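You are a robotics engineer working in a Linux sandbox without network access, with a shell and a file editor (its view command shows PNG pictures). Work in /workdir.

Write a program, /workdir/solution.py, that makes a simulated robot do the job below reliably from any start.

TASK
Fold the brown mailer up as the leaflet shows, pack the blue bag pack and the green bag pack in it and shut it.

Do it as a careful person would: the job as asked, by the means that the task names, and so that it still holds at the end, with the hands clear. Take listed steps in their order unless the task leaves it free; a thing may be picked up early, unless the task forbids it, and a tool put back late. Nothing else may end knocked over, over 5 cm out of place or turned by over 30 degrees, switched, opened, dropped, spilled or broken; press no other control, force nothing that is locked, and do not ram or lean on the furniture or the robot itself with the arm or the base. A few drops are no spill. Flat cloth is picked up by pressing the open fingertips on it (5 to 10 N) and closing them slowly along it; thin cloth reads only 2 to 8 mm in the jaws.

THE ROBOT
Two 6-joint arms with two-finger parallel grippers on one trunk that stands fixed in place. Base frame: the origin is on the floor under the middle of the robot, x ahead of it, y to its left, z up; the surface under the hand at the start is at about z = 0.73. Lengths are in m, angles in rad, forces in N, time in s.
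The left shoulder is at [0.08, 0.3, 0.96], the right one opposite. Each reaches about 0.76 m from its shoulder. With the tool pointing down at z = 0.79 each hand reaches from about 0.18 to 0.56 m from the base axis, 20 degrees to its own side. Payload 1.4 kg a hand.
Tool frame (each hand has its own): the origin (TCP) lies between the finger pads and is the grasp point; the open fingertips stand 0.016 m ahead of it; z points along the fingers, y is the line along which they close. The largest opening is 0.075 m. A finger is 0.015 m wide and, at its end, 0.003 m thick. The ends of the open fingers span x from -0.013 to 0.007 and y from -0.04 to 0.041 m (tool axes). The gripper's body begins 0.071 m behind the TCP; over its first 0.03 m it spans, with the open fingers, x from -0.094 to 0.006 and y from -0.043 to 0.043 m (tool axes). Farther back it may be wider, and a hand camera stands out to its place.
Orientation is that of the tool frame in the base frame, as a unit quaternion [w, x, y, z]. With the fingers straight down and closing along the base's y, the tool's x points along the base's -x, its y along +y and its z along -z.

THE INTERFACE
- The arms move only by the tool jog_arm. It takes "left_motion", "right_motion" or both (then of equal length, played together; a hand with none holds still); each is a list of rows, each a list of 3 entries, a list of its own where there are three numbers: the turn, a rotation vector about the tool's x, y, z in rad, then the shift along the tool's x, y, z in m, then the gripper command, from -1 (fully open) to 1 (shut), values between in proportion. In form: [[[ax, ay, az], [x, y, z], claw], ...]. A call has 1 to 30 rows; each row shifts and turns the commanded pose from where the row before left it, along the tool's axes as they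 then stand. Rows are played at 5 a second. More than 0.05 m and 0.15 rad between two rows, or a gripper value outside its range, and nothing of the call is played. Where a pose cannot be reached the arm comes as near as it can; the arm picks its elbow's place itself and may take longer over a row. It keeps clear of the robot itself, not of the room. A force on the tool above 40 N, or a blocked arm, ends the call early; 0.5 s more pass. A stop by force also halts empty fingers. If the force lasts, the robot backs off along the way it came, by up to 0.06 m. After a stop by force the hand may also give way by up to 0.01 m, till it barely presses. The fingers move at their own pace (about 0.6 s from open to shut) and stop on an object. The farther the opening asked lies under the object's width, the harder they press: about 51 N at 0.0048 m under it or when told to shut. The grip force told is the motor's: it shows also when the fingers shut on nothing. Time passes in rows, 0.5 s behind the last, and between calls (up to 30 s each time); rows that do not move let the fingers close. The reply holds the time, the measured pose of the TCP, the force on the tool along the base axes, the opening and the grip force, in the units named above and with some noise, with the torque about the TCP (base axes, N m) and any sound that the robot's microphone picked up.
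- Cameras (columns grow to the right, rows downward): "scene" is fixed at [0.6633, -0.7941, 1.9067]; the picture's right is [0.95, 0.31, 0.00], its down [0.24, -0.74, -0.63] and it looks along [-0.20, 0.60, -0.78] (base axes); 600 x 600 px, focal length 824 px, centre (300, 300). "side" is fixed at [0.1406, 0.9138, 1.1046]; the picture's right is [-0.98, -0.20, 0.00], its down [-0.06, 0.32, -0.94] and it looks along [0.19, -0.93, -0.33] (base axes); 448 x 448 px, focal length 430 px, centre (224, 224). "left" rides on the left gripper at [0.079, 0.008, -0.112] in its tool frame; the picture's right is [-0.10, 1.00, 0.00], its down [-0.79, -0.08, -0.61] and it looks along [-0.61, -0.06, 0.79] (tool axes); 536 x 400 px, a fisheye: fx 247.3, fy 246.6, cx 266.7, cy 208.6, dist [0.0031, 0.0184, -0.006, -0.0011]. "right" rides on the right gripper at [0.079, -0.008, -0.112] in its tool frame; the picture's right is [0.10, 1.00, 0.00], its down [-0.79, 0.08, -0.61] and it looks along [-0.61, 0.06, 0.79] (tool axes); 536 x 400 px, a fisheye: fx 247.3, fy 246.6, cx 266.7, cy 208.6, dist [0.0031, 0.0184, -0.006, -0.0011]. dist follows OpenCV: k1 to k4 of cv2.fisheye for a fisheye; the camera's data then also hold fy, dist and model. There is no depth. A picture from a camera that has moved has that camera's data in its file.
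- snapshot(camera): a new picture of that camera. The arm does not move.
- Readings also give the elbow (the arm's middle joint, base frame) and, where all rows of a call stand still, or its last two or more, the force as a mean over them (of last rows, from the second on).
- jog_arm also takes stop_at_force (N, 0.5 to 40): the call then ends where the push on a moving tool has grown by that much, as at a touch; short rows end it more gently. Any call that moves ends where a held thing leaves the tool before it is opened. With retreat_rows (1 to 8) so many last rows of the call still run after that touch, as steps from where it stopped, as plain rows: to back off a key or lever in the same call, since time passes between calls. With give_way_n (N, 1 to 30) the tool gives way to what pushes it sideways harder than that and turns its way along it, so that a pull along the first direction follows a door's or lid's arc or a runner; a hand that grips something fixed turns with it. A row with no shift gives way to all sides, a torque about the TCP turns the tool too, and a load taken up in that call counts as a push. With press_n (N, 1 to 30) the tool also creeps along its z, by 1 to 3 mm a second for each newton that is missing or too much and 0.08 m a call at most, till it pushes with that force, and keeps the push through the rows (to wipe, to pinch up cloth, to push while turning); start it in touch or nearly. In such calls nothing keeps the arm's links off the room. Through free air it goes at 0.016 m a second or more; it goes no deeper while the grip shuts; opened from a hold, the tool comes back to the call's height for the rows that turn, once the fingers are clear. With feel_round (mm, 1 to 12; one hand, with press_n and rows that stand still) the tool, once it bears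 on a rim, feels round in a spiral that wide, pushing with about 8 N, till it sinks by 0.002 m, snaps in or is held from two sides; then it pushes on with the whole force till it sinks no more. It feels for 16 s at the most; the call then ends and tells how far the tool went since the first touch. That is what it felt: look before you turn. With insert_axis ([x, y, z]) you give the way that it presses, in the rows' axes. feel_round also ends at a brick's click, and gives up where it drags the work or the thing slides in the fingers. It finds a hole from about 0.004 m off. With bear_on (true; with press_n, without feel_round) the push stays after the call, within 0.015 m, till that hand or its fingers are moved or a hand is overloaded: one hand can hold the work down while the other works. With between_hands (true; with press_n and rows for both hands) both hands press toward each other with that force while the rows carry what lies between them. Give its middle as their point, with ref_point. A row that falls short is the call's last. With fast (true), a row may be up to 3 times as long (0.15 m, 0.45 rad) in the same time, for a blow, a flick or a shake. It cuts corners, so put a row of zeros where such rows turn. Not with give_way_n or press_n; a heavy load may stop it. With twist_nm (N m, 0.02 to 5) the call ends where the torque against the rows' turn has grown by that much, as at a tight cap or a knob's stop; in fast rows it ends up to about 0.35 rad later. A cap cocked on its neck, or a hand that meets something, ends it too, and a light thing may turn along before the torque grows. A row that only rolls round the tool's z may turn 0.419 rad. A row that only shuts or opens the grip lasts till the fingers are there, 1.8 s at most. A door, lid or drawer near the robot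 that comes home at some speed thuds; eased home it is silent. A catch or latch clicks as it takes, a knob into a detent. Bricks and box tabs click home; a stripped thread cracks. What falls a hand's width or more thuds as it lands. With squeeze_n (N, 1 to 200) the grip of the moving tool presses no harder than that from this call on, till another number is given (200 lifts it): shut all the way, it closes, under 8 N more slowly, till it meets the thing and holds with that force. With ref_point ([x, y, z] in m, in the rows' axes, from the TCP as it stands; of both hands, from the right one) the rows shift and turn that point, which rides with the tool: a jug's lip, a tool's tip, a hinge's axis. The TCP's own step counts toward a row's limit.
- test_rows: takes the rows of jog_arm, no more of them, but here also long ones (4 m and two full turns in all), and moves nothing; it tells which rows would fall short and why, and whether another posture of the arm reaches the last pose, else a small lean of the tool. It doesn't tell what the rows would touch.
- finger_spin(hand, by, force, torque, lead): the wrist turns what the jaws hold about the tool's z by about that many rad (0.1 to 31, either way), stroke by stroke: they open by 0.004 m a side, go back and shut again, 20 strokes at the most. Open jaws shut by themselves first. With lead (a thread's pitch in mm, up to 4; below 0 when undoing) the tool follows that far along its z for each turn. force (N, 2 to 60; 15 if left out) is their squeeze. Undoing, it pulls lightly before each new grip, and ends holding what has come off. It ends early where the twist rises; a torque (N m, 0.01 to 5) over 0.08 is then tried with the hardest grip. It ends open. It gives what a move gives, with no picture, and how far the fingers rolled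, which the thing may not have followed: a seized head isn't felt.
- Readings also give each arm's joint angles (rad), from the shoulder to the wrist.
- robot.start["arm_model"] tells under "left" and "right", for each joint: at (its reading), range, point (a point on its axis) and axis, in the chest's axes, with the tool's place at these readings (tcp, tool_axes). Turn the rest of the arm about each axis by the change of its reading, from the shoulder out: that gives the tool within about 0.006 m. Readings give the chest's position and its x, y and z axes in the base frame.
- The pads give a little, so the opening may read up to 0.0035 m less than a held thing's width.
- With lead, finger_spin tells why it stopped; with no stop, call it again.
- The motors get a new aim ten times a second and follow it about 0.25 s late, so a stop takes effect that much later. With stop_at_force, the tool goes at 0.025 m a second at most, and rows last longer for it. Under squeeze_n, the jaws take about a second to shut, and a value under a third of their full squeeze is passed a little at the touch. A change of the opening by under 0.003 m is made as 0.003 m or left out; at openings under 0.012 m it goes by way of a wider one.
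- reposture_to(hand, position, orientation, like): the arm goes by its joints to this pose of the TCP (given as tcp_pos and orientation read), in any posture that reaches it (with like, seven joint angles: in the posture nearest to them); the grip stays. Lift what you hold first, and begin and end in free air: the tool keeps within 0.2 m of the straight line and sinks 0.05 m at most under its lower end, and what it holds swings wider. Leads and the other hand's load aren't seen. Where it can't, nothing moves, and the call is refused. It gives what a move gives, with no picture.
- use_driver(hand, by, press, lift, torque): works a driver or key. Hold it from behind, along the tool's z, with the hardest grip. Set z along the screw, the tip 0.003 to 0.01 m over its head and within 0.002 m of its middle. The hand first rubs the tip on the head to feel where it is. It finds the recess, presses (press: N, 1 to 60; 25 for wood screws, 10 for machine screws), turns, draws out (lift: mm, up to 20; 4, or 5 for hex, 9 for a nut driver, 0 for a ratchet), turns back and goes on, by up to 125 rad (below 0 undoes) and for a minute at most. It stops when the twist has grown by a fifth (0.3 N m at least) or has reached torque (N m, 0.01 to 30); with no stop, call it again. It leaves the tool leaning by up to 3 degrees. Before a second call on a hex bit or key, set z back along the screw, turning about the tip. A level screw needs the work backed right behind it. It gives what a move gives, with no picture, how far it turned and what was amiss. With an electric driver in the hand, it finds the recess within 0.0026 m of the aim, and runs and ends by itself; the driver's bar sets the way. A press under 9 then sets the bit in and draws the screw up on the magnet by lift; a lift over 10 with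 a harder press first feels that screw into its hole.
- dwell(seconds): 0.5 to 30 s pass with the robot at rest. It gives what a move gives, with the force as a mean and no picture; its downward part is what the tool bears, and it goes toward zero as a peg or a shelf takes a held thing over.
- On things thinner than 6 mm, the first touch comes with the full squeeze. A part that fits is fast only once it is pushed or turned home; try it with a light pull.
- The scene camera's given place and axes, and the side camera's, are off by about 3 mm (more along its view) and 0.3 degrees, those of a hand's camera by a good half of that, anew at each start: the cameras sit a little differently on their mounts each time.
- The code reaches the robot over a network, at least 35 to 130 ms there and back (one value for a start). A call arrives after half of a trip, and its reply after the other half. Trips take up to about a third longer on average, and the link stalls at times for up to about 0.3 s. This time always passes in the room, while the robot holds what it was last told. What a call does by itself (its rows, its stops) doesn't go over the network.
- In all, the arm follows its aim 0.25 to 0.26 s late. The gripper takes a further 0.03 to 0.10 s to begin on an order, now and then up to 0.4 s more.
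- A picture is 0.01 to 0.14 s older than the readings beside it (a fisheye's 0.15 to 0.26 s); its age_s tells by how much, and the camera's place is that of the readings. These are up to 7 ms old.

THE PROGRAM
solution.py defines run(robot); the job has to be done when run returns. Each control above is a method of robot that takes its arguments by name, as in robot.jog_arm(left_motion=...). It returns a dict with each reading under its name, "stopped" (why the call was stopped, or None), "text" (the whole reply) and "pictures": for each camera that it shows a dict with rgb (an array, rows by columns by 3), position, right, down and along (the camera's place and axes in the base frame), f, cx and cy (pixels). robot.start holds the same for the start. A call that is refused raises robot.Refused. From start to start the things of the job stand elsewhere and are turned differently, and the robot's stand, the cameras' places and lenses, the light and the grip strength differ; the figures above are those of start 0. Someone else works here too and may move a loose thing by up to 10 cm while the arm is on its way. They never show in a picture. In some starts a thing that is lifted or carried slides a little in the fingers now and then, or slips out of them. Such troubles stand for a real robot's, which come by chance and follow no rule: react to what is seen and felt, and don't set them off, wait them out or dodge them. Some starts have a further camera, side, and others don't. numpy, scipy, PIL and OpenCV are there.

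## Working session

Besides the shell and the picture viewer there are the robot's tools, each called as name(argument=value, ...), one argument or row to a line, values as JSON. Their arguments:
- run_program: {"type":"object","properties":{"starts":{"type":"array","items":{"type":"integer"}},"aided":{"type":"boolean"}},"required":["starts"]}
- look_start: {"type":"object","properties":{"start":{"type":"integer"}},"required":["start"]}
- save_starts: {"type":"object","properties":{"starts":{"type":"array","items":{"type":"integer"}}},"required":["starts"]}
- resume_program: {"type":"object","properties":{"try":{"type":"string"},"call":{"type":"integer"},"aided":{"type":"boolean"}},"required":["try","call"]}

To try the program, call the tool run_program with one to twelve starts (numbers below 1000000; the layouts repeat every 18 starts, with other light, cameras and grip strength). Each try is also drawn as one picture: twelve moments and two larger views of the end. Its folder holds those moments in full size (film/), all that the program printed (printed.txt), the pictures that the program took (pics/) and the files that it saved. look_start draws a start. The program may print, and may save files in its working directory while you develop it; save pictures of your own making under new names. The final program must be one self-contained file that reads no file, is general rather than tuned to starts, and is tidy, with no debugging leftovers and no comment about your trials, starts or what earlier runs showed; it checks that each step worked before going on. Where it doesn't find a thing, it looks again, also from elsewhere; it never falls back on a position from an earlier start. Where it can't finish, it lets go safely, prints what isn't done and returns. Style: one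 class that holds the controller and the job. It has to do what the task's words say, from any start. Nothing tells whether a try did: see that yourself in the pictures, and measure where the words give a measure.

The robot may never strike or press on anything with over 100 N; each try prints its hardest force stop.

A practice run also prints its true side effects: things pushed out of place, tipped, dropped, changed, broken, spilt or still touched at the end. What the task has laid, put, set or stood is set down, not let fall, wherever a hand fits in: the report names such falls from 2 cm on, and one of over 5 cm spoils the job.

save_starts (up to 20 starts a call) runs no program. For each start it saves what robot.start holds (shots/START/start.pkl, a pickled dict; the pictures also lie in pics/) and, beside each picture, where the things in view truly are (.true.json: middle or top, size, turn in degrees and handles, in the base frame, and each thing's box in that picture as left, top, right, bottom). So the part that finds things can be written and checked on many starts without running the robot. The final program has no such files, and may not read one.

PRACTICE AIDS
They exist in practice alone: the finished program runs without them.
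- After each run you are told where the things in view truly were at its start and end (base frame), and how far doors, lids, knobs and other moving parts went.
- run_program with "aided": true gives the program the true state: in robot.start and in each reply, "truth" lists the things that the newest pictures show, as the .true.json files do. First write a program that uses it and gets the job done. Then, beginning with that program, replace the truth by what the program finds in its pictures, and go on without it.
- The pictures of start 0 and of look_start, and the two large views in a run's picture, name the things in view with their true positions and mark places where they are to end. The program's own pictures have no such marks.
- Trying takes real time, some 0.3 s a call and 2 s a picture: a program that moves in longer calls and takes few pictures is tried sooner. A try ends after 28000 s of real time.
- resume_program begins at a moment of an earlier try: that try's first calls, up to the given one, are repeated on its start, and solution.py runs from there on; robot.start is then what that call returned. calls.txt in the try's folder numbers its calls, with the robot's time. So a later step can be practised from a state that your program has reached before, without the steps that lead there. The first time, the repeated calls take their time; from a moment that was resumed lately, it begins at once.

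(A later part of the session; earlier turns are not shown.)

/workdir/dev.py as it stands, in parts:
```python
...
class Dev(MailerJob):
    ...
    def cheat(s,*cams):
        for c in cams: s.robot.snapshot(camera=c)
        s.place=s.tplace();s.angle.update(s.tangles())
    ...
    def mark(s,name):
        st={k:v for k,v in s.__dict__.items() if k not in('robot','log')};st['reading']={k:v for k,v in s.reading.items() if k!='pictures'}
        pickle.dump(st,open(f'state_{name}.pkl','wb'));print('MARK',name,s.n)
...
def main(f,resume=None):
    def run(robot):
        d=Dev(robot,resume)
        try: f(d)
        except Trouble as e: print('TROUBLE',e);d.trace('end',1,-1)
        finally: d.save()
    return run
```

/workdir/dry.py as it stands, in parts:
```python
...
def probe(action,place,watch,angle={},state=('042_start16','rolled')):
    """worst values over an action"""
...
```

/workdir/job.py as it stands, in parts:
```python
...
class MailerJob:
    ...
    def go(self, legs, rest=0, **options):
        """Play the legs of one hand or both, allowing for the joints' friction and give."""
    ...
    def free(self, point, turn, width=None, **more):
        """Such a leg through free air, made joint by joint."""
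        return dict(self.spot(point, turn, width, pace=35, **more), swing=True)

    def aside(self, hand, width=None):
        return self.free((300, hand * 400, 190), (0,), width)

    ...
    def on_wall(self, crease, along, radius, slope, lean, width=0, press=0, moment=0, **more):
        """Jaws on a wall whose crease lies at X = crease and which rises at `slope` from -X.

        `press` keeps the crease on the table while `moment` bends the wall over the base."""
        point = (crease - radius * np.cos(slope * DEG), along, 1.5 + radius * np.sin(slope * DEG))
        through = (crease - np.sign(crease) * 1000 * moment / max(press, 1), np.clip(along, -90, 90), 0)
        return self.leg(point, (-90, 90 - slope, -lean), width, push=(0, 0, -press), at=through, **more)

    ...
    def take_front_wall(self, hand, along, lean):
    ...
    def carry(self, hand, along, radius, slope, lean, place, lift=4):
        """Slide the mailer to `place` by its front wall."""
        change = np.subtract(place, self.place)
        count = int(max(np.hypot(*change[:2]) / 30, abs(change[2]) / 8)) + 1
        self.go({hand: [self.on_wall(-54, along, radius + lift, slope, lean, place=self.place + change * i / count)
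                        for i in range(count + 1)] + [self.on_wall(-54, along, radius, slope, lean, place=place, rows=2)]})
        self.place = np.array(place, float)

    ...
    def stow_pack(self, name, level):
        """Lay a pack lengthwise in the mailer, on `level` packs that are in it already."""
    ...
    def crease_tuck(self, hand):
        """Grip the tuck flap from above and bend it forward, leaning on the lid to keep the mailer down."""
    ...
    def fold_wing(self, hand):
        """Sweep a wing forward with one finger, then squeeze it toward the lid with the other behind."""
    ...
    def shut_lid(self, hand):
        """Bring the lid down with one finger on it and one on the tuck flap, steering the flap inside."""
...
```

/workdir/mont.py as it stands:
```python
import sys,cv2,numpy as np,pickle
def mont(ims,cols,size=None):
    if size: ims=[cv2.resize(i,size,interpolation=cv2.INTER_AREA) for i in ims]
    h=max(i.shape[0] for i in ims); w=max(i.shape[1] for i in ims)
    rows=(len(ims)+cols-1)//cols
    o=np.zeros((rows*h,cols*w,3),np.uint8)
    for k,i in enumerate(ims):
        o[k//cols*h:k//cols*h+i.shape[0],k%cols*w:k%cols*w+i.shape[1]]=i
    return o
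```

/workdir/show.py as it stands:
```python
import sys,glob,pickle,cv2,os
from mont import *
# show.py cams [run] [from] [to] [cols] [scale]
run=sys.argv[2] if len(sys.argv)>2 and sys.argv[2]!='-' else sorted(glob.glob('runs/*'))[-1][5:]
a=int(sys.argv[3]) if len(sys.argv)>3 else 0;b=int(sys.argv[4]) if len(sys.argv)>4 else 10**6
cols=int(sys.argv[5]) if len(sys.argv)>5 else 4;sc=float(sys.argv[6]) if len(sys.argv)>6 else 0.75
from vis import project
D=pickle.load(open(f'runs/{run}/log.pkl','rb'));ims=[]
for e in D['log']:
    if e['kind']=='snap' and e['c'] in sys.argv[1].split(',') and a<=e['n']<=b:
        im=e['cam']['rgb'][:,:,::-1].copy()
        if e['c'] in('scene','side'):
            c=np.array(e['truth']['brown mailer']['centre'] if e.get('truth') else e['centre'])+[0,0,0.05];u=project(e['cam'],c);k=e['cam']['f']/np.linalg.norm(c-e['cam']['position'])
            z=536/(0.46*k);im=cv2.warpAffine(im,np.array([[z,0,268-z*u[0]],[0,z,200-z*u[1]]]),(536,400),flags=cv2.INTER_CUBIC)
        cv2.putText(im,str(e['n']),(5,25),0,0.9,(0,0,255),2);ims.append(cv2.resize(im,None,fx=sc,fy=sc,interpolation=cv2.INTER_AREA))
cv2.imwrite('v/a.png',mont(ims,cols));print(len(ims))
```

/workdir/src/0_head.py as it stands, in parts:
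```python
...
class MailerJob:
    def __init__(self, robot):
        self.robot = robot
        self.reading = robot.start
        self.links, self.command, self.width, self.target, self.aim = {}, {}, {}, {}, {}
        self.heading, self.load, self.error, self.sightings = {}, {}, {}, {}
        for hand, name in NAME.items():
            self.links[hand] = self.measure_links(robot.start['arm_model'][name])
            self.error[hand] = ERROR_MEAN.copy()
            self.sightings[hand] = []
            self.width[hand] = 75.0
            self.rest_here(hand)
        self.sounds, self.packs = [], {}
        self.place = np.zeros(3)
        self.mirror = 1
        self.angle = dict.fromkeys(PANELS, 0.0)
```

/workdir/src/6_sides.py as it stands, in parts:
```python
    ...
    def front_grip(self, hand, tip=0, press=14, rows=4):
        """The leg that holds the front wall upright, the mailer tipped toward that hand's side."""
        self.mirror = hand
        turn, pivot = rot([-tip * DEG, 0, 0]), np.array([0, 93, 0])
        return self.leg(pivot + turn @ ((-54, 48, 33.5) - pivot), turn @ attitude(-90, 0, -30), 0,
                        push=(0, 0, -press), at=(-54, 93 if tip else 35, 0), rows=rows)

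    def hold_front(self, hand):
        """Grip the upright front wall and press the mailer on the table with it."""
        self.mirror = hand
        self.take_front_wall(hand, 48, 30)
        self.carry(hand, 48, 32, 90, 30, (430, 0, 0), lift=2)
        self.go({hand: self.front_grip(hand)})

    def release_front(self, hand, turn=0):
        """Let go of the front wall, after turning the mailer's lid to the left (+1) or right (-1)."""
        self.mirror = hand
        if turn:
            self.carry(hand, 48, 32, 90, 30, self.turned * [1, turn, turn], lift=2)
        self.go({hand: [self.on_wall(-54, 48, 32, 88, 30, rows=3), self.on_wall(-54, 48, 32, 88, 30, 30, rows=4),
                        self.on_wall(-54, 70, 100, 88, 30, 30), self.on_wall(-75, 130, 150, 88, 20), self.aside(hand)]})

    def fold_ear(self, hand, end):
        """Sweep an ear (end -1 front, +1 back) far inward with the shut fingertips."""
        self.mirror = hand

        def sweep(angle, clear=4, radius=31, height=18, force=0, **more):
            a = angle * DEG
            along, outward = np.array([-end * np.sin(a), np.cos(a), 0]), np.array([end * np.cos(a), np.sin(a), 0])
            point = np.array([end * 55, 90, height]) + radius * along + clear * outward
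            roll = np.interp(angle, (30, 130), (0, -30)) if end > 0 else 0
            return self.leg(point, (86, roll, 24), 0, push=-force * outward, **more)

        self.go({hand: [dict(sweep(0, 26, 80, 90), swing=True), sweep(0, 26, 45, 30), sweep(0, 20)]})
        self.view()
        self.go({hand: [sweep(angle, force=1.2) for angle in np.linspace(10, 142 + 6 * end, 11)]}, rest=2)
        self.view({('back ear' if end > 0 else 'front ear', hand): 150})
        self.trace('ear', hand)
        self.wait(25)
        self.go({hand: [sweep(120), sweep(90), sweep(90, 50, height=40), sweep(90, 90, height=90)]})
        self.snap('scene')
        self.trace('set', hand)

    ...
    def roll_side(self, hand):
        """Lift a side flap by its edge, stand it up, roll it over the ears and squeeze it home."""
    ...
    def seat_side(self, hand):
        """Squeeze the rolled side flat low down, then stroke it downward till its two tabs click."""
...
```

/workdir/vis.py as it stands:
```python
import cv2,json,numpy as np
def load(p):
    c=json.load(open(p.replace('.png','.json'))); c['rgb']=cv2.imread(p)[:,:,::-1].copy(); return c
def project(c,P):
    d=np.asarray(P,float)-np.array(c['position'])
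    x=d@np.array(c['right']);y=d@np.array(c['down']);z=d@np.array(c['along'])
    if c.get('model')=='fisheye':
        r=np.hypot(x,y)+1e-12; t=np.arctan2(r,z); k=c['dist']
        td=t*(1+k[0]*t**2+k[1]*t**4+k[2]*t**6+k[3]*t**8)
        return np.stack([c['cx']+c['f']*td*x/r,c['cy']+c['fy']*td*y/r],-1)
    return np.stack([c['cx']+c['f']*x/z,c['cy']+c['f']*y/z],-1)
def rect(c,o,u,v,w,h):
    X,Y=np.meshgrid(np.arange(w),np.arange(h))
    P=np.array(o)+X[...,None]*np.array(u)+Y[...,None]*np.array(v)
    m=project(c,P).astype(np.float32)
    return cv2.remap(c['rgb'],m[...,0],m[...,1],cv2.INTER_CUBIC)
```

```bash
cd /workdir; python3 - <<'E'
s=open('src/6_sides.py').read()
i=s.index("    def hold_front");j=s.index("    def fold_ear")
s=s[:i]+'''    def hold_front(self, hand):
        """Have a hand grip the upright front wall and press the mailer on the table, square to the robot."""
        if self.holder != hand:
            if self.place[2] * hand < -20:
                self.hold_front(-hand)
            self.release_front()
            self.mirror = hand
            self.go({hand: dict(self.on_wall(-80, 130, 140, 88, 25, 44), swing=True)})
            self.take_front_wall(hand, 48, 30)
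            self.holder = hand
        self.mirror = hand
        self.carry(hand, 48, 32, 90, 30, (430, 0, 0), lift=2)
        self.go({hand: self.front_grip(hand)})

    def release_front(self):
        hand, self.holder = self.holder, None
        if hand:
            self.mirror = hand
            self.go({hand: [self.on_wall(-54, 48, 32, 88, 30, rows=3), self.on_wall(-54, 48, 32, 88, 30, 30, rows=4),
                            self.on_wall(-54, 70, 100, 88, 30), self.on_wall(-80, 130, 140, 88, 25, None), self.aside(hand)]})

    def turn_mailer(self, hand):
        """Turn the box so that its lid stands along that hand's arm, out of the way of the wrist."""
        self.hold_front(hand)
        self.carry(hand, 48, 32, 90, 30, (440, hand * 40, hand * 50), lift=2)
        self.release_front()

'''.replace("self.on_wall(-54, 70, 100, 88, 30)","self.on_wall(-54, 70, 100, 88, 30, 30)")+s[j:]
open('src/6_sides.py','w').write(s)
s=open('src/0_head.py').read()
s=s.replace("        self.mirror = 1\n","        self.mirror, self.holder = 1, None\n")
open('src/0_head.py','w').write(s)
E
cat > solution.py <<'E'
import sys,os; sys.path.insert(0,'/workdir')
from dev import *
def f(d):
    d.mirror=-1;d.holder=1
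    d.seat_side(-1);d.release_front();d.cheat('scene')
    d.hold_front(-1);d.cheat('scene')
    if d.DRY: d.angle.update({('outer',-1):90,('top',-1):80,('inner',-1):100,'back':88})
    d.roll_side(1);d.seat_side(1);d.release_front();d.cheat('scene');d.mark('box')
    if d.DRY:
        d.angle.update({('outer',1):90,('top',1):80,('inner',1):100});d.watch=['tf','llW','rlW'];print('packs')
        def g(n,h,p): d.go({h:d.free((*p[:2],5),(0,0,-20),55)});return np.r_[p[:2],0],(0,0,-20)
        d.grip_pack=g
    d.turn_mailer(1);d.cheat('scene');d.stow_pack('blue',0);d.cheat('scene')
    d.hold_front(1);d.release_front();d.cheat('scene')
    d.turn_mailer(-1);d.cheat('scene');d.stow_pack('green',1);d.cheat('scene');d.mark('packed')
    if d.DRY: print('wings');d.watch=['tf']
    for h in (1,-1):
        d.release_front();d.cheat('scene');d.hold_front(-h);d.cheat('scene');d.fold_wing(h)
        if d.DRY: d.angle['wing',h]=95;d.watch=['tf','llW']
    d.turn_mailer(1);d.cheat('scene');d.mark('wings')
    if d.DRY: print('tuck');d.watch=['lwt','rwt','fw','bw','llW','rlW']
    d.crease_tuck(1);d.cheat('scene');d.mark('tuck')
    if d.DRY: d.angle['tuck']=50;print('lid');d.watch=['lwt','rwt','fw']
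    d.shut_lid(1)
run=main(f,('042_start16','rolled'))
E
python3 dry.py 1 3 5 | grep -v view
```

```text
  call 184 (17): lim 0.98 r 3 17; hands 20 5; slab 95 9; body 60 10; tips 13 10; far -484; card 24 rlW r 11;
  call 202 (17): lim 0.9 l 3 17; hands 24 4; slab 77 10; body 60 10; tips 12 10; far -469; card 19 l l 1;
packs
  call 218 (15): lim 0.96 l 4 13; hands 80 1; slab 163 4; body 81 1; tips 6 1; far -529; card 8 tf l 10;
  call 223 (17): lim 0.91 l 3 3; hands 80 1; slab 85 1; body 93 17; tips 31 17; far -473; card -1 llW l 14;
wings
tuck
lid
  call 281 (6): lim 1.11 l 5 5; hands 80 1; slab 96 2; body 117 6; tips 55 6; far -468; card -1 fw l 4;
  call 282 (11): lim 1.14 l 3 8; hands 80 1; slab 91 11; body 118 1; tips 56 1; far -487; card 6 fw l 1;
```

resume_program(
  try="042_start16",
  call=183,
  aided=true,
)

```text
start 16: the program ran to its end; ended at 977 s after 148 calls; force stops 0; side effects: order box flap is still touched; picture: runs/047_start16/film.png
truly, at the start (base frame, m): brown mailer middle [0.508, -0.143, 0.731], turned 29.0 degrees; blue bag pack middle [0.609, 0.276, 0.738], turned 138.0 degrees; brown mailer inside top [0.506, -0.139, 0.733], turned 29.0 degrees; green bag pack middle [0.58, -0.358, 0.738], turned -87.0 degrees; brown mailer left inner wall middle [0.344, -0.235, 0.731], turned to -0.0 degrees (shut 90.0, open 0.0); brown mailer left front ear middle [0.449, -0.27, 0.731], turned to -0.0 degrees (shut 90.0, open 0.0); brown mailer left wall top middle [0.372, -0.219, 0.731], turned to -0.0 degrees (shut 90.0, open 0.0); brown mailer left outer wall middle [0.401, -0.203, 0.731], turned to -0.0 degrees (shut 90.0, open 0.0)
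truly, at the end (base frame, m): brown mailer middle [0.443, 0.027, 0.733], turned -39.0 degrees; blue bag pack middle [0.448, 0.028, 0.743], turned 139.0 degrees; brown mailer inside top [0.446, 0.03, 0.735], turned -39.0 degrees; green bag pack middle [0.449, 0.024, 0.76], turned -41.0 degrees; brown mailer lid middle [0.466, 0.06, 0.843], turned to 12.5 degrees (shut 90.0, open 0.0); brown mailer tuck flap middle [0.442, 0.031, 0.899], turned to 65.2 degrees (shut 90.0, open 0.0); brown mailer left lid wing middle [0.386, 0.098, 0.837], turned to 76.3 degrees (shut 90.0, open 0.0); brown mailer left wall top middle [0.372, 0.084, 0.791], turned to 80.9 degrees (shut 90.0, open 0.0); brown mailer back wall middle [0.476, 0.069, 0.763], turned to 91.3 degrees (shut 90.0, open 0.0); brown mailer left inner wall middle [0.375, 0.081, 0.763], turned to 98.3 degrees (shut 90.0, open 0.0); brown mailer left back ear middle [0.391, 0.107, 0.759], turned to 89.5 degrees (shut 90.0, open 0.0); brown mailer left outer wall middle [0.37, 0.086, 0.761], turned to 89.6 degrees (shut 90.0, open 0.0); brown mailer front wall middle [0.409, -0.015, 0.762], turned to 89.8 degrees (shut 90.0, open 0.0); brown mailer right lid wing middle [0.521, -0.01, 0.84], turned to 77.8 degrees (shut 90.0, open 0.0); brown mailer left front ear middle [0.353, 0.06, 0.76], turned to 89.5 degrees (shut 90.0, open 0.0); brown mailer right wall top middle [0.513, -0.028, 0.795], turned to 80.3 degrees (shut 90.0, open 0.0)
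truly, parts that move: brown mailer left inner wall turns from 90 (shut) to 0 (open) degrees: -0 at the start, -0 to 112.2 on the way, 98.3 at the end; brown mailer left front ear turns from 90 (shut) to 0 (open) degrees: -0 at the start, -20.5 to 149.6 on the way, 89.5 at the end; brown mailer left wall top turns from 90 (shut) to 0 (open) degrees: -0 at the start, -0 to 94 on the way, 80.9 at the end; brown mailer left outer wall turns from 90 (shut) to 0 (open) degrees: -0 at the start, -1.7 to 90.4 on the way, 89.6 at the end; brown mailer left back ear turns from 90 (shut) to 0 (open) degrees: 0 at the start, -13.7 to 142.7 on the way, 89.5 at the end; brown mailer front wall turns from 90 (shut) to 0 (open) degrees: 0 at the start, 0 to 145.4 on the way, 89.8 at the end; brown mailer tuck flap turns from 90 (shut) to 0 (open) degrees: -0 at the start, -0.8 to 87.8 on the way, 65.2 at the end; brown mailer left lid wing turns from 90 (shut) to 0 (open) degrees: 0 at the start, -4.9 to 156.7 on the way, 76.3 at the end
SOUND 185 heard click, click
SOUND 213 heard click, click
MARK box 218
MARK packed 268
MARK wings 313
MARK tuck 321
MARK lowered 330
STOP 331 stopped in row 6 (left hand): the held thing left the tool; the commanded pose is now the measured one []
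TROUBLE stopped in row 6 (left hand): the held thing left the tool; the commanded pose is now the measured one
```

```bash
cd /workdir; cat runs/047_start16/full.txt | sed 's/L[bf]e=[0-9?]* //g; s/R[bf]e=[0-9?]* //g' | cut -c1-190; python3 show.py scene 047_start16 184 340 6 0.42
```

```text
[184] squeezed r[-5.5 87.  20.8] F[ 4.6 -4.6 -3.1] w8.4 | [445   3   1] z0 t0 back=85 front=90 Ri=112 Ro=90 Rt=68
[187] side r[-140.3  402.   194.1] F[-0.4  0.1 -2.2] w27.4 | [443   2   0] z0 t0 back=88 front=90 Ri=99 Ro=90? Rt=80
[193] taken r[-55.8  44.9  39.6] F[1.9 0.9 4.6] w2.7 | [436  15   2] z0 t0 back=89 front=90 Ri=99 Ro=90 Rt=80
[198] tipped l[-21.6 246.    8.8] F[0.5 0.5 1.4] w0.0 | [424  16   4] z14 t8 back=89 front=90 Ri=99 Ro=90 Rt=80
[201] under l[-11.9 192.6  23.2] F[ 3.8  2.3 -3.1] w0.0 | [425  15   3] z-0 t0 back=89 front=90 Li=8 Lo=18 Lt=9 Ri=99 Ro=90 Rt=80
[203] lift l[-13.2 149.1  84.2] F[ 2.7  0.6 -0.5] w0.0 | [425  15   3] z-0 t0 back=89 front=90 Li=6 Lo=55 Lt=6 Ri=99 Ro=90 Rt=80
[205] up l[-7.4 91.3 96.5] F[-2.9  4.5  1.8] w30.7 | [425  15   3] z-0 t0 back=89? front=90 Li=13 Lo=90 Lt=23 Ri=99 Ro=90 Rt=80
[207] over l[-9.1 78.7 64.4] F[ 1.3 -1.   3.6] w58.2 | [425  15   3] z0 t0 back=89? front=90 Li=12 Lo=90 Lt=74 Ri=99 Ro=90 Rt=80
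[209] over l[-10.6  81.   37.4] F[-2.   2.5  3.3] w44.4 | [425  15   3] z-0 t0 back=89 front=90 Li=53 Lo=86 Lt=79 Ri=99 Ro=90 Rt=80
[211] over l[-9.9 87.8 30.9] F[-4.9 -0.2 15.5] w19.3 | [425  15   3] z-0 t0 back=89 front=90 Li=66 Lo=90 Lt=94 Ri=99 Ro=90 Rt=80
[212] squeezed l[-5.7 92.8 21. ] F[ 4.3 -3.9 -4. ] w8.4 | [426  15   3] z0 t0 back=89 front=90 Li=112 Lo=90 Lt=68 Ri=99 Ro=90 Rt=80
[215] side l[-110.7  396.4  192.6] F[-0.4 -0.3 -2.4] w28.4 | [425  16   3] z0 t0 back=89 front=91 Li=98 Lo=90 Lt=81 Ri=99 Ro=90 Rt=80
[221] taken l[-52.9  50.   32.8] F[-3.5  2.7  1.5] w2.4 | [424  13   3] z0 t0 back=90 front=90 Li=98 Lo=90 Lt=81 Ri=99 Ro=90? Rt=80
[228] near blue [421.5 475.5   0. ] 0.81 err [-2.5 -0.5 -1. ]
[230] gripped l[322.  301.9   2.2] F[-2.7  1.4  3. ] w54.2 | [441  38  50] z-0 t0 back=90 front=90? Li=98 Lo=90 Lt=81 Ri=99? Ro=90? Rt=80?
[233] above l[-4.8 -0.5 76.9] F[ 0.4  5.9 -0.5] w54.2 | [441  38  50] z-0 t0 back=90 front=90 Li=98 Lo=90 Lt=81 Ri=99 Ro=90? Rt=80
[234] inside l[0.9 5.8 7.1] F[-0.3 -0.5  3.7] w54.2 | [441  38  50] z-0 t0 back=90 front=90 Li=98 Lo=90 Lt=81 Ri=99 Ro=90 Rt=80
[237] stowed l[-8.  -1.  91.6] F[ 0.3  1.2 -1.8] w61.2 | [442  40  49] z-0 t0 back=89 front=90 Li=98 Lo=90 Lt=81 Ri=99 Ro=90? Rt=80
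[242] taken l[-48.3  49.2  32.4] F[1.  3.7 2.5] w2.4 | [449  41  49] z0 t0 back=89 front=90 Li=98 Lo=90 Lt=81 Ri=99 Ro=90? Rt=80
[250] taken r[-57.9  47.4  35.1] F[ 2.5 -0.4  3.3] w2.5 | [423   1   3] z0 t0 back=89 front=90 Li=98 Lo=90 Lt=81 Ri=99 Ro=90 Rt=80
[257] near green [ 444.  -470.5    0. ] 0.81 err [ 5.  -2.5  1. ]
[259] gripped r[320.8 294.7   5. ] F[0.9 0.8 1.4] w54.6 | [438 -31 -47] z-0 t0 back=90 front=90 Li=98? Lo=90? Lt=81? Ri=99 Ro=90 Rt=80
[262] above r[-13.1   2.7  77.5] F[-0.7  6.5 -0.5] w54.5 | [438 -31 -47] z-0 t0 back=90 front=90 Li=98 Lo=90? Lt=81 Ri=99 Ro=90 Rt=80
[263] inside r[-1.1  4.2 23.7] F[ 0.1 -0.7  2.9] w54.5 | [438 -31 -47] z-0 t0 back=90 front=90 Li=98 Lo=90 Lt=81 Ri=99 Ro=90 Rt=80
[266] stowed r[-13.3   1.4  93.8] F[ 0.2 -1.4 -2.5] w61.5 | [439 -32 -47] z-0 t0 back=89 front=90 Li=98 Lo=90? Lt=81 Ri=99 Ro=90 Rt=80
[272] taken r[-57.5  51.3  33.4] F[0.4 6.4 3.6] w2.4 | [438 -26 -45] z0 t0 back=90 front=90 Li=98 Lo=90 Lt=81 Ri=99 Ro=90 Rt=80
[278] wing l[ 70.1 117.7 111.2] F[ 7.6  2.9 -2.1] w65.2 | [427   4   2] z0 t1 back=91 front=91 Li=98 Lw=20 Lo=90 Lt=81 lid=4 Ri=99 Ro=90 Rt=80
[280] wing l[ 48.5  94.1 115.1] F[ 4.8  2.5 -1.7] w65.4 | [427   4   2] z2 t1 back=91 front=91 Li=98 Lw=76 Lo=90 Lt=81 lid=4 Ri=99 Ro=90 Rt=80
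[282] wing l[ 43.   62.1 116.5] F[ 4.6  2.3 -1.7] w49.8 | [427   4   1] z0 t0 back=90? front=90 Li=98 Lw=122 Lo=90 Lt=81 Ri=99 Ro=90 Rt=80
[284] wing l[ 49.3  45.6 111.9] F[-6.6  1.3  1.5] w22.8 | [427   3   1] z-0 t0 back=90 front=90 Li=98 Lw=155 Lo=90? Lt=81 Ri=99 Ro=90 Rt=80
[287] wing set l[-118.9  400.5  193.5] F[3.6 0.6 1.8] w64.7 | [427   3   1] z-0 t0 back=89 front=90 Li=98 Lw=157? Lo=90 Lt=81 Ri=99 Ro=90 Rt=80
[293] taken l[-54.6  51.2  32.3] F[-4.3  3.3  2.5] w2.4 | [424   2   1] z-0 t0 back=89 front=90 Li=98 Lw=76 Lo=90 Lt=81 Ri=99 Ro=90 Rt=80
[299] wing r[ 70.3 117.9 107.8] F[ 7.6  3.3 -4.4] w65.2 | [425  -2   0] z0 t1 back=89? front=91 Li=98 Lw=76 Lo=90 Lt=81 Ri=99 Rw=24 Ro=90 Rt=80
[301] wing r[ 49.   92.9 111.6] F[ 5.2  2.8 -1. ] w65.4 | [425  -2   0] z0 t0 back=89? front=91 Li=98 Lw=76? Lo=90 Lt=81 lid=3 Ri=99 Rw=78 Ro=90 Rt=80
[303] wing r[ 44.2  60.4 114.2] F[ 5.2  1.8 -1.6] w50.7 | [425  -2   0] z-0 t0 back=89? front=90 Li=98 Lw=76? Lo=90 Lt=81 Ri=99 Rw=124 Ro=90? Rt=80
[305] wing r[ 52.4  44.9 112.9] F[-6.6  2.4  0.7] w22.4 | [425  -2   0] z-0 t0 back=89? front=90 Li=98 Lw=76? Lo=90 Lt=81 lid=-2 Ri=99 Rw=157 Ro=90? Rt=80
[308] wing set r[-128.   395.8  190.1] F[4.  0.1 1.1] w64.7 | [425  -2   0] z0 t0 back=89 front=91 Li=98 Lw=76 Lo=90 Lt=81 Ri=99 Rw=159? Ro=90 Rt=80
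[314] tuck held l[ 61.   37.5 194.5] F[-0.2  2.8  4.9] w2.0 | [441  37  49] z-0 t0 back=89 front=90 Li=98 Lw=76 Lo=90 Lt=81 Ri=99? Rw=77 Ro=90? Rt=80
[316] tuck bent l[ 39.6  30.3 163.7] F[-1.4 -2.5  8.4] w2.1 | [446  36  46] z6 t5 back=90 front=90 Li=98 Lw=76 Lo=90 Lt=81 lid=5 Ri=99? Rw=77 Ro=90? Rt=80 tuck=88
[320] tuck set l[190.3 352.6 191.3] F[ 1.1 -0.2 -2.2] w30.0 | [449  38  48] z-0 t0 back=90 front=90? Li=98 Lw=76 Lo=90 Lt=81 Ri=99? Rw=77? Ro=90? Rt=80? tuck=51
[324] lid l[ 68.   11.7 187.8] F[0.7 0.4 3.1] w72.4 | [449  38  48] z-0 t0 back=90 front=90 Li=98 Lw=76 Lo=90 Lt=81 lid=2 Ri=99? Rw=77 Ro=90? Rt=80 tuck=54
[327] lid l[ 25.9  11.2 165.4] F[ 1.6 -3.8  2.4] w72.2 | [449  38  48] z0 t0 back=91 front=90 Li=98 Lw=76 Lo=90 Lt=81 lid=20 Ri=99? Rw=77 Ro=90? Rt=80 tuck=66
[330] lid l[ -1.5  18.9 100.9] F[1.8 0.5 6.9] w72.7 | [443  32  49] z-0 t0 back=91 front=90 Li=98 Lw=76 Lo=90 Lt=81 lid=14 Ri=99? Rw=78 Ro=90? Rt=80 tuck=62
[331] end l[  2.2  17.1 102.4] F[ 0.2 -0.7  4.7] w53.9 r[-431.2 -174.1  188.3] F[-0.2 -0.3 -0.1] w64.7 | [443  27  51] z2 t1 back=91 front=90 Li=98 Lw=76 Lo=90 Lt=81 lid=12 Ri=99? Rw=78 Ro=9
25
```

View /workdir/v/a.png

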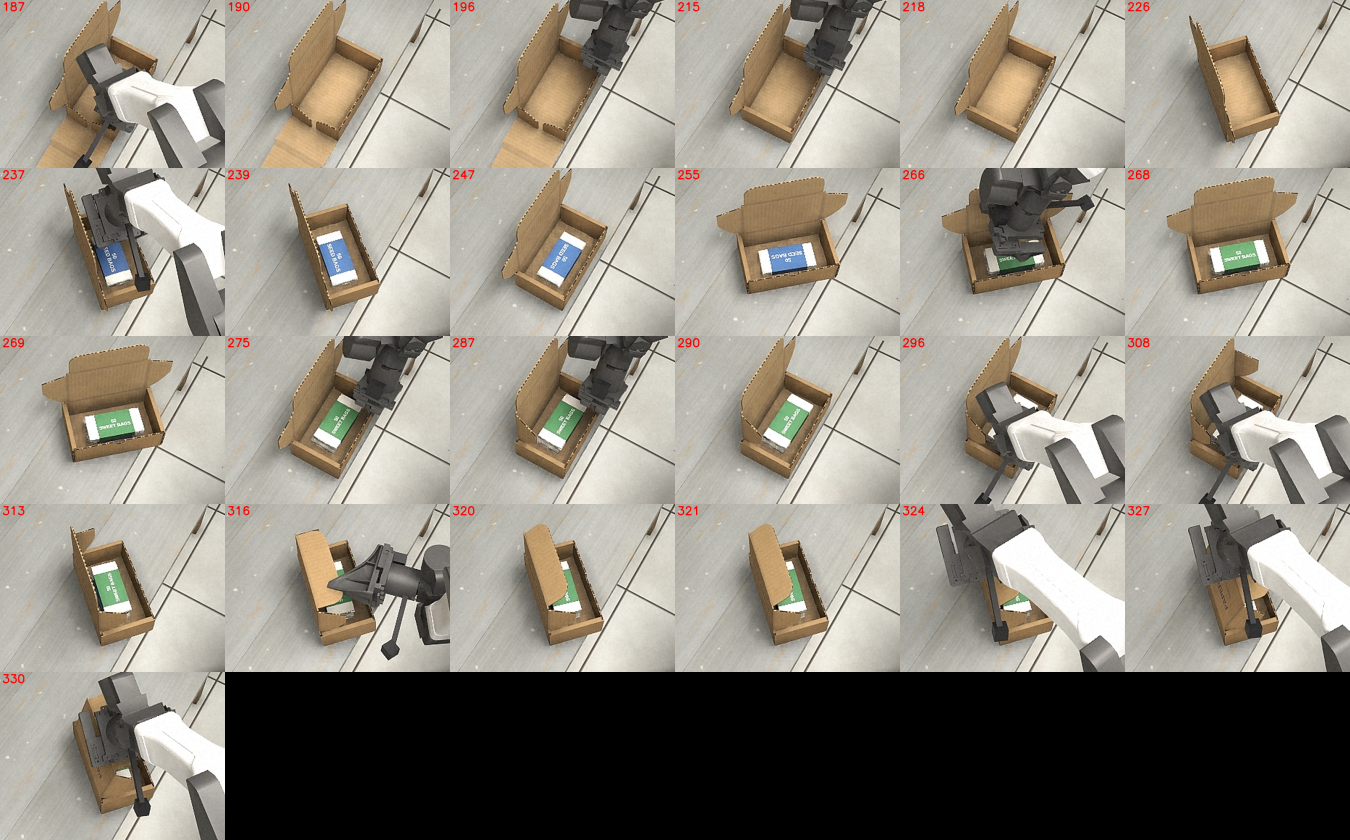

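```bash
cd /workdir
python3 - <<'E'
import pickle
L=pickle.load(open('runs/047_start16/log.pkl','rb'))['log']
for e in L:
    if 283<=e['n']<=294 or 304<=e['n']<=331:
        t=e['truth'];print(e['n'],e['kind'],e['r'].get('time_s'),[(k.split()[-3:],t[k]['now'],t[k]['n']) for k in ('brown mailer left lid wing','brown mailer right lid wing','brown mailer lid','brown mailer tuck flap')])
E
python3 show.py left 047_start16 277 331 4 0.7
```

```text
283 jog_arm 820.9 [(['left', 'lid', 'wing'], 154.6, 283), (['right', 'lid', 'wing'], -0.8, 278), (['brown', 'mailer', 'lid'], -1.8, 283), (['mailer', 'tuck', 'flap'], -0.8, 283)]
284 snap 820.9 [(['left', 'lid', 'wing'], 154.7, 284), (['right', 'lid', 'wing'], -0.8, 278), (['brown', 'mailer', 'lid'], -1.8, 284), (['mailer', 'tuck', 'flap'], -0.8, 284)]
285 dwell 846.6 [(['left', 'lid', 'wing'], 156.7, 285), (['right', 'lid', 'wing'], -0.8, 278), (['brown', 'mailer', 'lid'], -1.8, 285), (['mailer', 'tuck', 'flap'], -0.8, 285)]
286 jog_arm 853.1 [(['left', 'lid', 'wing'], 156.7, 285), (['right', 'lid', 'wing'], -0.8, 286), (['brown', 'mailer', 'lid'], -1.3, 286), (['mailer', 'tuck', 'flap'], -0.8, 285)]
287 snap 853.1 [(['left', 'lid', 'wing'], 156.7, 285), (['right', 'lid', 'wing'], -0.8, 287), (['brown', 'mailer', 'lid'], -1.3, 287), (['mailer', 'tuck', 'flap'], -0.8, 285)]
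288 jog_arm 859.8 [(['left', 'lid', 'wing'], 76.0, 288), (['right', 'lid', 'wing'], -0.8, 288), (['brown', 'mailer', 'lid'], -1.3, 287), (['mailer', 'tuck', 'flap'], -0.8, 288)]
289 jog_arm 861.1 [(['left', 'lid', 'wing'], 76.0, 289), (['right', 'lid', 'wing'], -0.8, 289), (['brown', 'mailer', 'lid'], -1.3, 287), (['mailer', 'tuck', 'flap'], -0.8, 289)]
290 snap 861.1 [(['left', 'lid', 'wing'], 76.0, 290), (['right', 'lid', 'wing'], -0.8, 290), (['brown', 'mailer', 'lid'], -1.3, 287), (['mailer', 'tuck', 'flap'], -0.8, 290)]
291 jog_arm 864.8 [(['left', 'lid', 'wing'], 76.0, 291), (['right', 'lid', 'wing'], -0.8, 290), (['brown', 'mailer', 'lid'], -1.0, 291), (['mailer', 'tuck', 'flap'], -0.8, 291)]
292 jog_arm 866.1 [(['left', 'lid', 'wing'], 76.0, 292), (['right', 'lid', 'wing'], -0.8, 290), (['brown', 'mailer', 'lid'], -1.0, 292), (['mailer', 'tuck', 'flap'], -0.8, 292)]
293 jog_arm 869.5 [(['left', 'lid', 'wing'], 76.0, 293), (['right', 'lid', 'wing'], -0.8, 290), (['brown', 'mailer', 'lid'], -0.9, 293), (['mailer', 'tuck', 'flap'], -0.8, 292)]
294 jog_arm 870.9 [(['left', 'lid', 'wing'], 76.0, 294), (['right', 'lid', 'wing'], -0.8, 290), (['brown', 'mailer', 'lid'], -0.9, 294), (['mailer', 'tuck', 'flap'], -0.8, 292)]
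304 jog_arm 884.4 [(['left', 'lid', 'wing'], 76.0, 299), (['right', 'lid', 'wing'], 157.0, 304), (['brown', 'mailer', 'lid'], -2.0, 304), (['mailer', 'tuck', 'flap'], -0.8, 304)]
305 snap 884.4 [(['left', 'lid', 'wing'], 76.0, 299), (['right', 'lid', 'wing'], 157.0, 305), (['brown', 'mailer', 'lid'], -2.0, 305), (['mailer', 'tuck', 'flap'], -0.8, 305)]
306 dwell 910.1 [(['left', 'lid', 'wing'], 76.0, 299), (['right', 'lid', 'wing'], 159.0, 306), (['brown', 'mailer', 'lid'], -2.0, 306), (['mailer', 'tuck', 'flap'], -0.8, 306)]
307 jog_arm 916.6 [(['left', 'lid', 'wing'], 76.0, 307), (['right', 'lid', 'wing'], 159.0, 306), (['brown', 'mailer', 'lid'], -1.2, 307), (['mailer', 'tuck', 'flap'], -0.8, 306)]
308 snap 916.6 [(['left', 'lid', 'wing'], 76.0, 308), (['right', 'lid', 'wing'], 159.0, 306), (['brown', 'mailer', 'lid'], -1.2, 308), (['mailer', 'tuck', 'flap'], -0.8, 306)]
309 jog_arm 918.3 [(['left', 'lid', 'wing'], 76.0, 309), (['right', 'lid', 'wing'], 159.0, 306), (['brown', 'mailer', 'lid'], -1.2, 309), (['mailer', 'tuck', 'flap'], -0.8, 306)]
310 jog_arm 919.8 [(['left', 'lid', 'wing'], 76.0, 310), (['right', 'lid', 'wing'], 159.0, 306), (['brown', 'mailer', 'lid'], -1.2, 310), (['mailer', 'tuck', 'flap'], -0.8, 306)]
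311 jog_arm 924.0 [(['left', 'lid', 'wing'], 76.0, 311), (['right', 'lid', 'wing'], 159.0, 306), (['brown', 'mailer', 'lid'], -1.2, 311), (['mailer', 'tuck', 'flap'], -0.8, 306)]
312 jog_arm 929.6 [(['left', 'lid', 'wing'], 76.0, 312), (['right', 'lid', 'wing'], 159.0, 306), (['brown', 'mailer', 'lid'], -0.9, 312), (['mailer', 'tuck', 'flap'], -0.8, 312)]
313 snap 929.6 [(['left', 'lid', 'wing'], 76.0, 313), (['right', 'lid', 'wing'], 159.0, 306), (['brown', 'mailer', 'lid'], -0.9, 313), (['mailer', 'tuck', 'flap'], -0.8, 313)]
314 jog_arm 936.4 [(['left', 'lid', 'wing'], 76.0, 314), (['right', 'lid', 'wing'], 77.1, 314), (['brown', 'mailer', 'lid'], -1.5, 314), (['mailer', 'tuck', 'flap'], 1.5, 314)]
315 jog_arm 942.3 [(['left', 'lid', 'wing'], 76.0, 315), (['right', 'lid', 'wing'], 77.2, 315), (['brown', 'mailer', 'lid'], 4.8, 315), (['mailer', 'tuck', 'flap'], 87.4, 315)]
316 snap 942.3 [(['left', 'lid', 'wing'], 76.0, 316), (['right', 'lid', 'wing'], 77.2, 316), (['brown', 'mailer', 'lid'], 4.6, 316), (['mailer', 'tuck', 'flap'], 87.5, 316)]
317 dwell 955.0 [(['left', 'lid', 'wing'], 76.0, 317), (['right', 'lid', 'wing'], 77.2, 317), (['brown', 'mailer', 'lid'], 3.5, 317), (['mailer', 'tuck', 'flap'], 87.8, 317)]
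318 jog_arm 961.7 [(['left', 'lid', 'wing'], 76.1, 318), (['right', 'lid', 'wing'], 77.2, 318), (['brown', 'mailer', 'lid'], 0.5, 318), (['mailer', 'tuck', 'flap'], 51.3, 318)]
319 jog_arm 963.7 [(['left', 'lid', 'wing'], 76.1, 319), (['right', 'lid', 'wing'], 77.2, 318), (['brown', 'mailer', 'lid'], 0.5, 319), (['mailer', 'tuck', 'flap'], 51.3, 319)]
320 snap 963.7 [(['left', 'lid', 'wing'], 76.1, 320), (['right', 'lid', 'wing'], 77.2, 318), (['brown', 'mailer', 'lid'], 0.5, 320), (['mailer', 'tuck', 'flap'], 51.3, 320)]
321 snap 963.7 [(['left', 'lid', 'wing'], 76.1, 321), (['right', 'lid', 'wing'], 77.2, 318), (['brown', 'mailer', 'lid'], 0.5, 321), (['mailer', 'tuck', 'flap'], 51.3, 321)]
322 jog_arm 969.6 [(['left', 'lid', 'wing'], 76.1, 322), (['right', 'lid', 'wing'], 77.2, 322), (['brown', 'mailer', 'lid'], 2.2, 322), (['mailer', 'tuck', 'flap'], 53.5, 322)]
323 snap 969.6 [(['left', 'lid', 'wing'], 76.1, 323), (['right', 'lid', 'wing'], 77.2, 323), (['brown', 'mailer', 'lid'], 2.3, 323), (['mailer', 'tuck', 'flap'], 54.0, 323)]
324 snap 969.6 [(['left', 'lid', 'wing'], 76.1, 324), (['right', 'lid', 'wing'], 77.2, 324), (['brown', 'mailer', 'lid'], 2.3, 324), (['mailer', 'tuck', 'flap'], 54.3, 324)]
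325 jog_arm 972.3 [(['left', 'lid', 'wing'], 76.1, 325), (['right', 'lid', 'wing'], 77.2, 325), (['brown', 'mailer', 'lid'], 20.1, 325), (['mailer', 'tuck', 'flap'], 65.8, 325)]
326 snap 972.3 [(['left', 'lid', 'wing'], 76.1, 326), (['right', 'lid', 'wing'], 77.2, 326), (['brown', 'mailer', 'lid'], 20.1, 326), (['mailer', 'tuck', 'flap'], 65.8, 326)]
327 snap 972.3 [(['left', 'lid', 'wing'], 76.1, 327), (['right', 'lid', 'wing'], 77.2, 327), (['brown', 'mailer', 'lid'], 20.1, 327), (['mailer', 'tuck', 'flap'], 65.8, 327)]
328 jog_arm 974.8 [(['left', 'lid', 'wing'], 76.3, 328), (['right', 'lid', 'wing'], 77.8, 328), (['brown', 'mailer', 'lid'], 13.8, 328), (['mailer', 'tuck', 'flap'], 61.0, 328)]
329 snap 974.8 [(['left', 'lid', 'wing'], 76.3, 329), (['right', 'lid', 'wing'], 77.8, 329), (['brown', 'mailer', 'lid'], 13.9, 329), (['mailer', 'tuck', 'flap'], 61.3, 329)]
330 snap 974.8 [(['left', 'lid', 'wing'], 76.3, 330), (['right', 'lid', 'wing'], 77.8, 330), (['brown', 'mailer', 'lid'], 13.9, 330), (['mailer', 'tuck', 'flap'], 61.5, 330)]
331 jog_arm 977.2 [(['left', 'lid', 'wing'], 76.3, 331), (['right', 'lid', 'wing'], 77.8, 331), (['brown', 'mailer', 'lid'], 12.5, 331), (['mailer', 'tuck', 'flap'], 65.3, 331)]
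7
```

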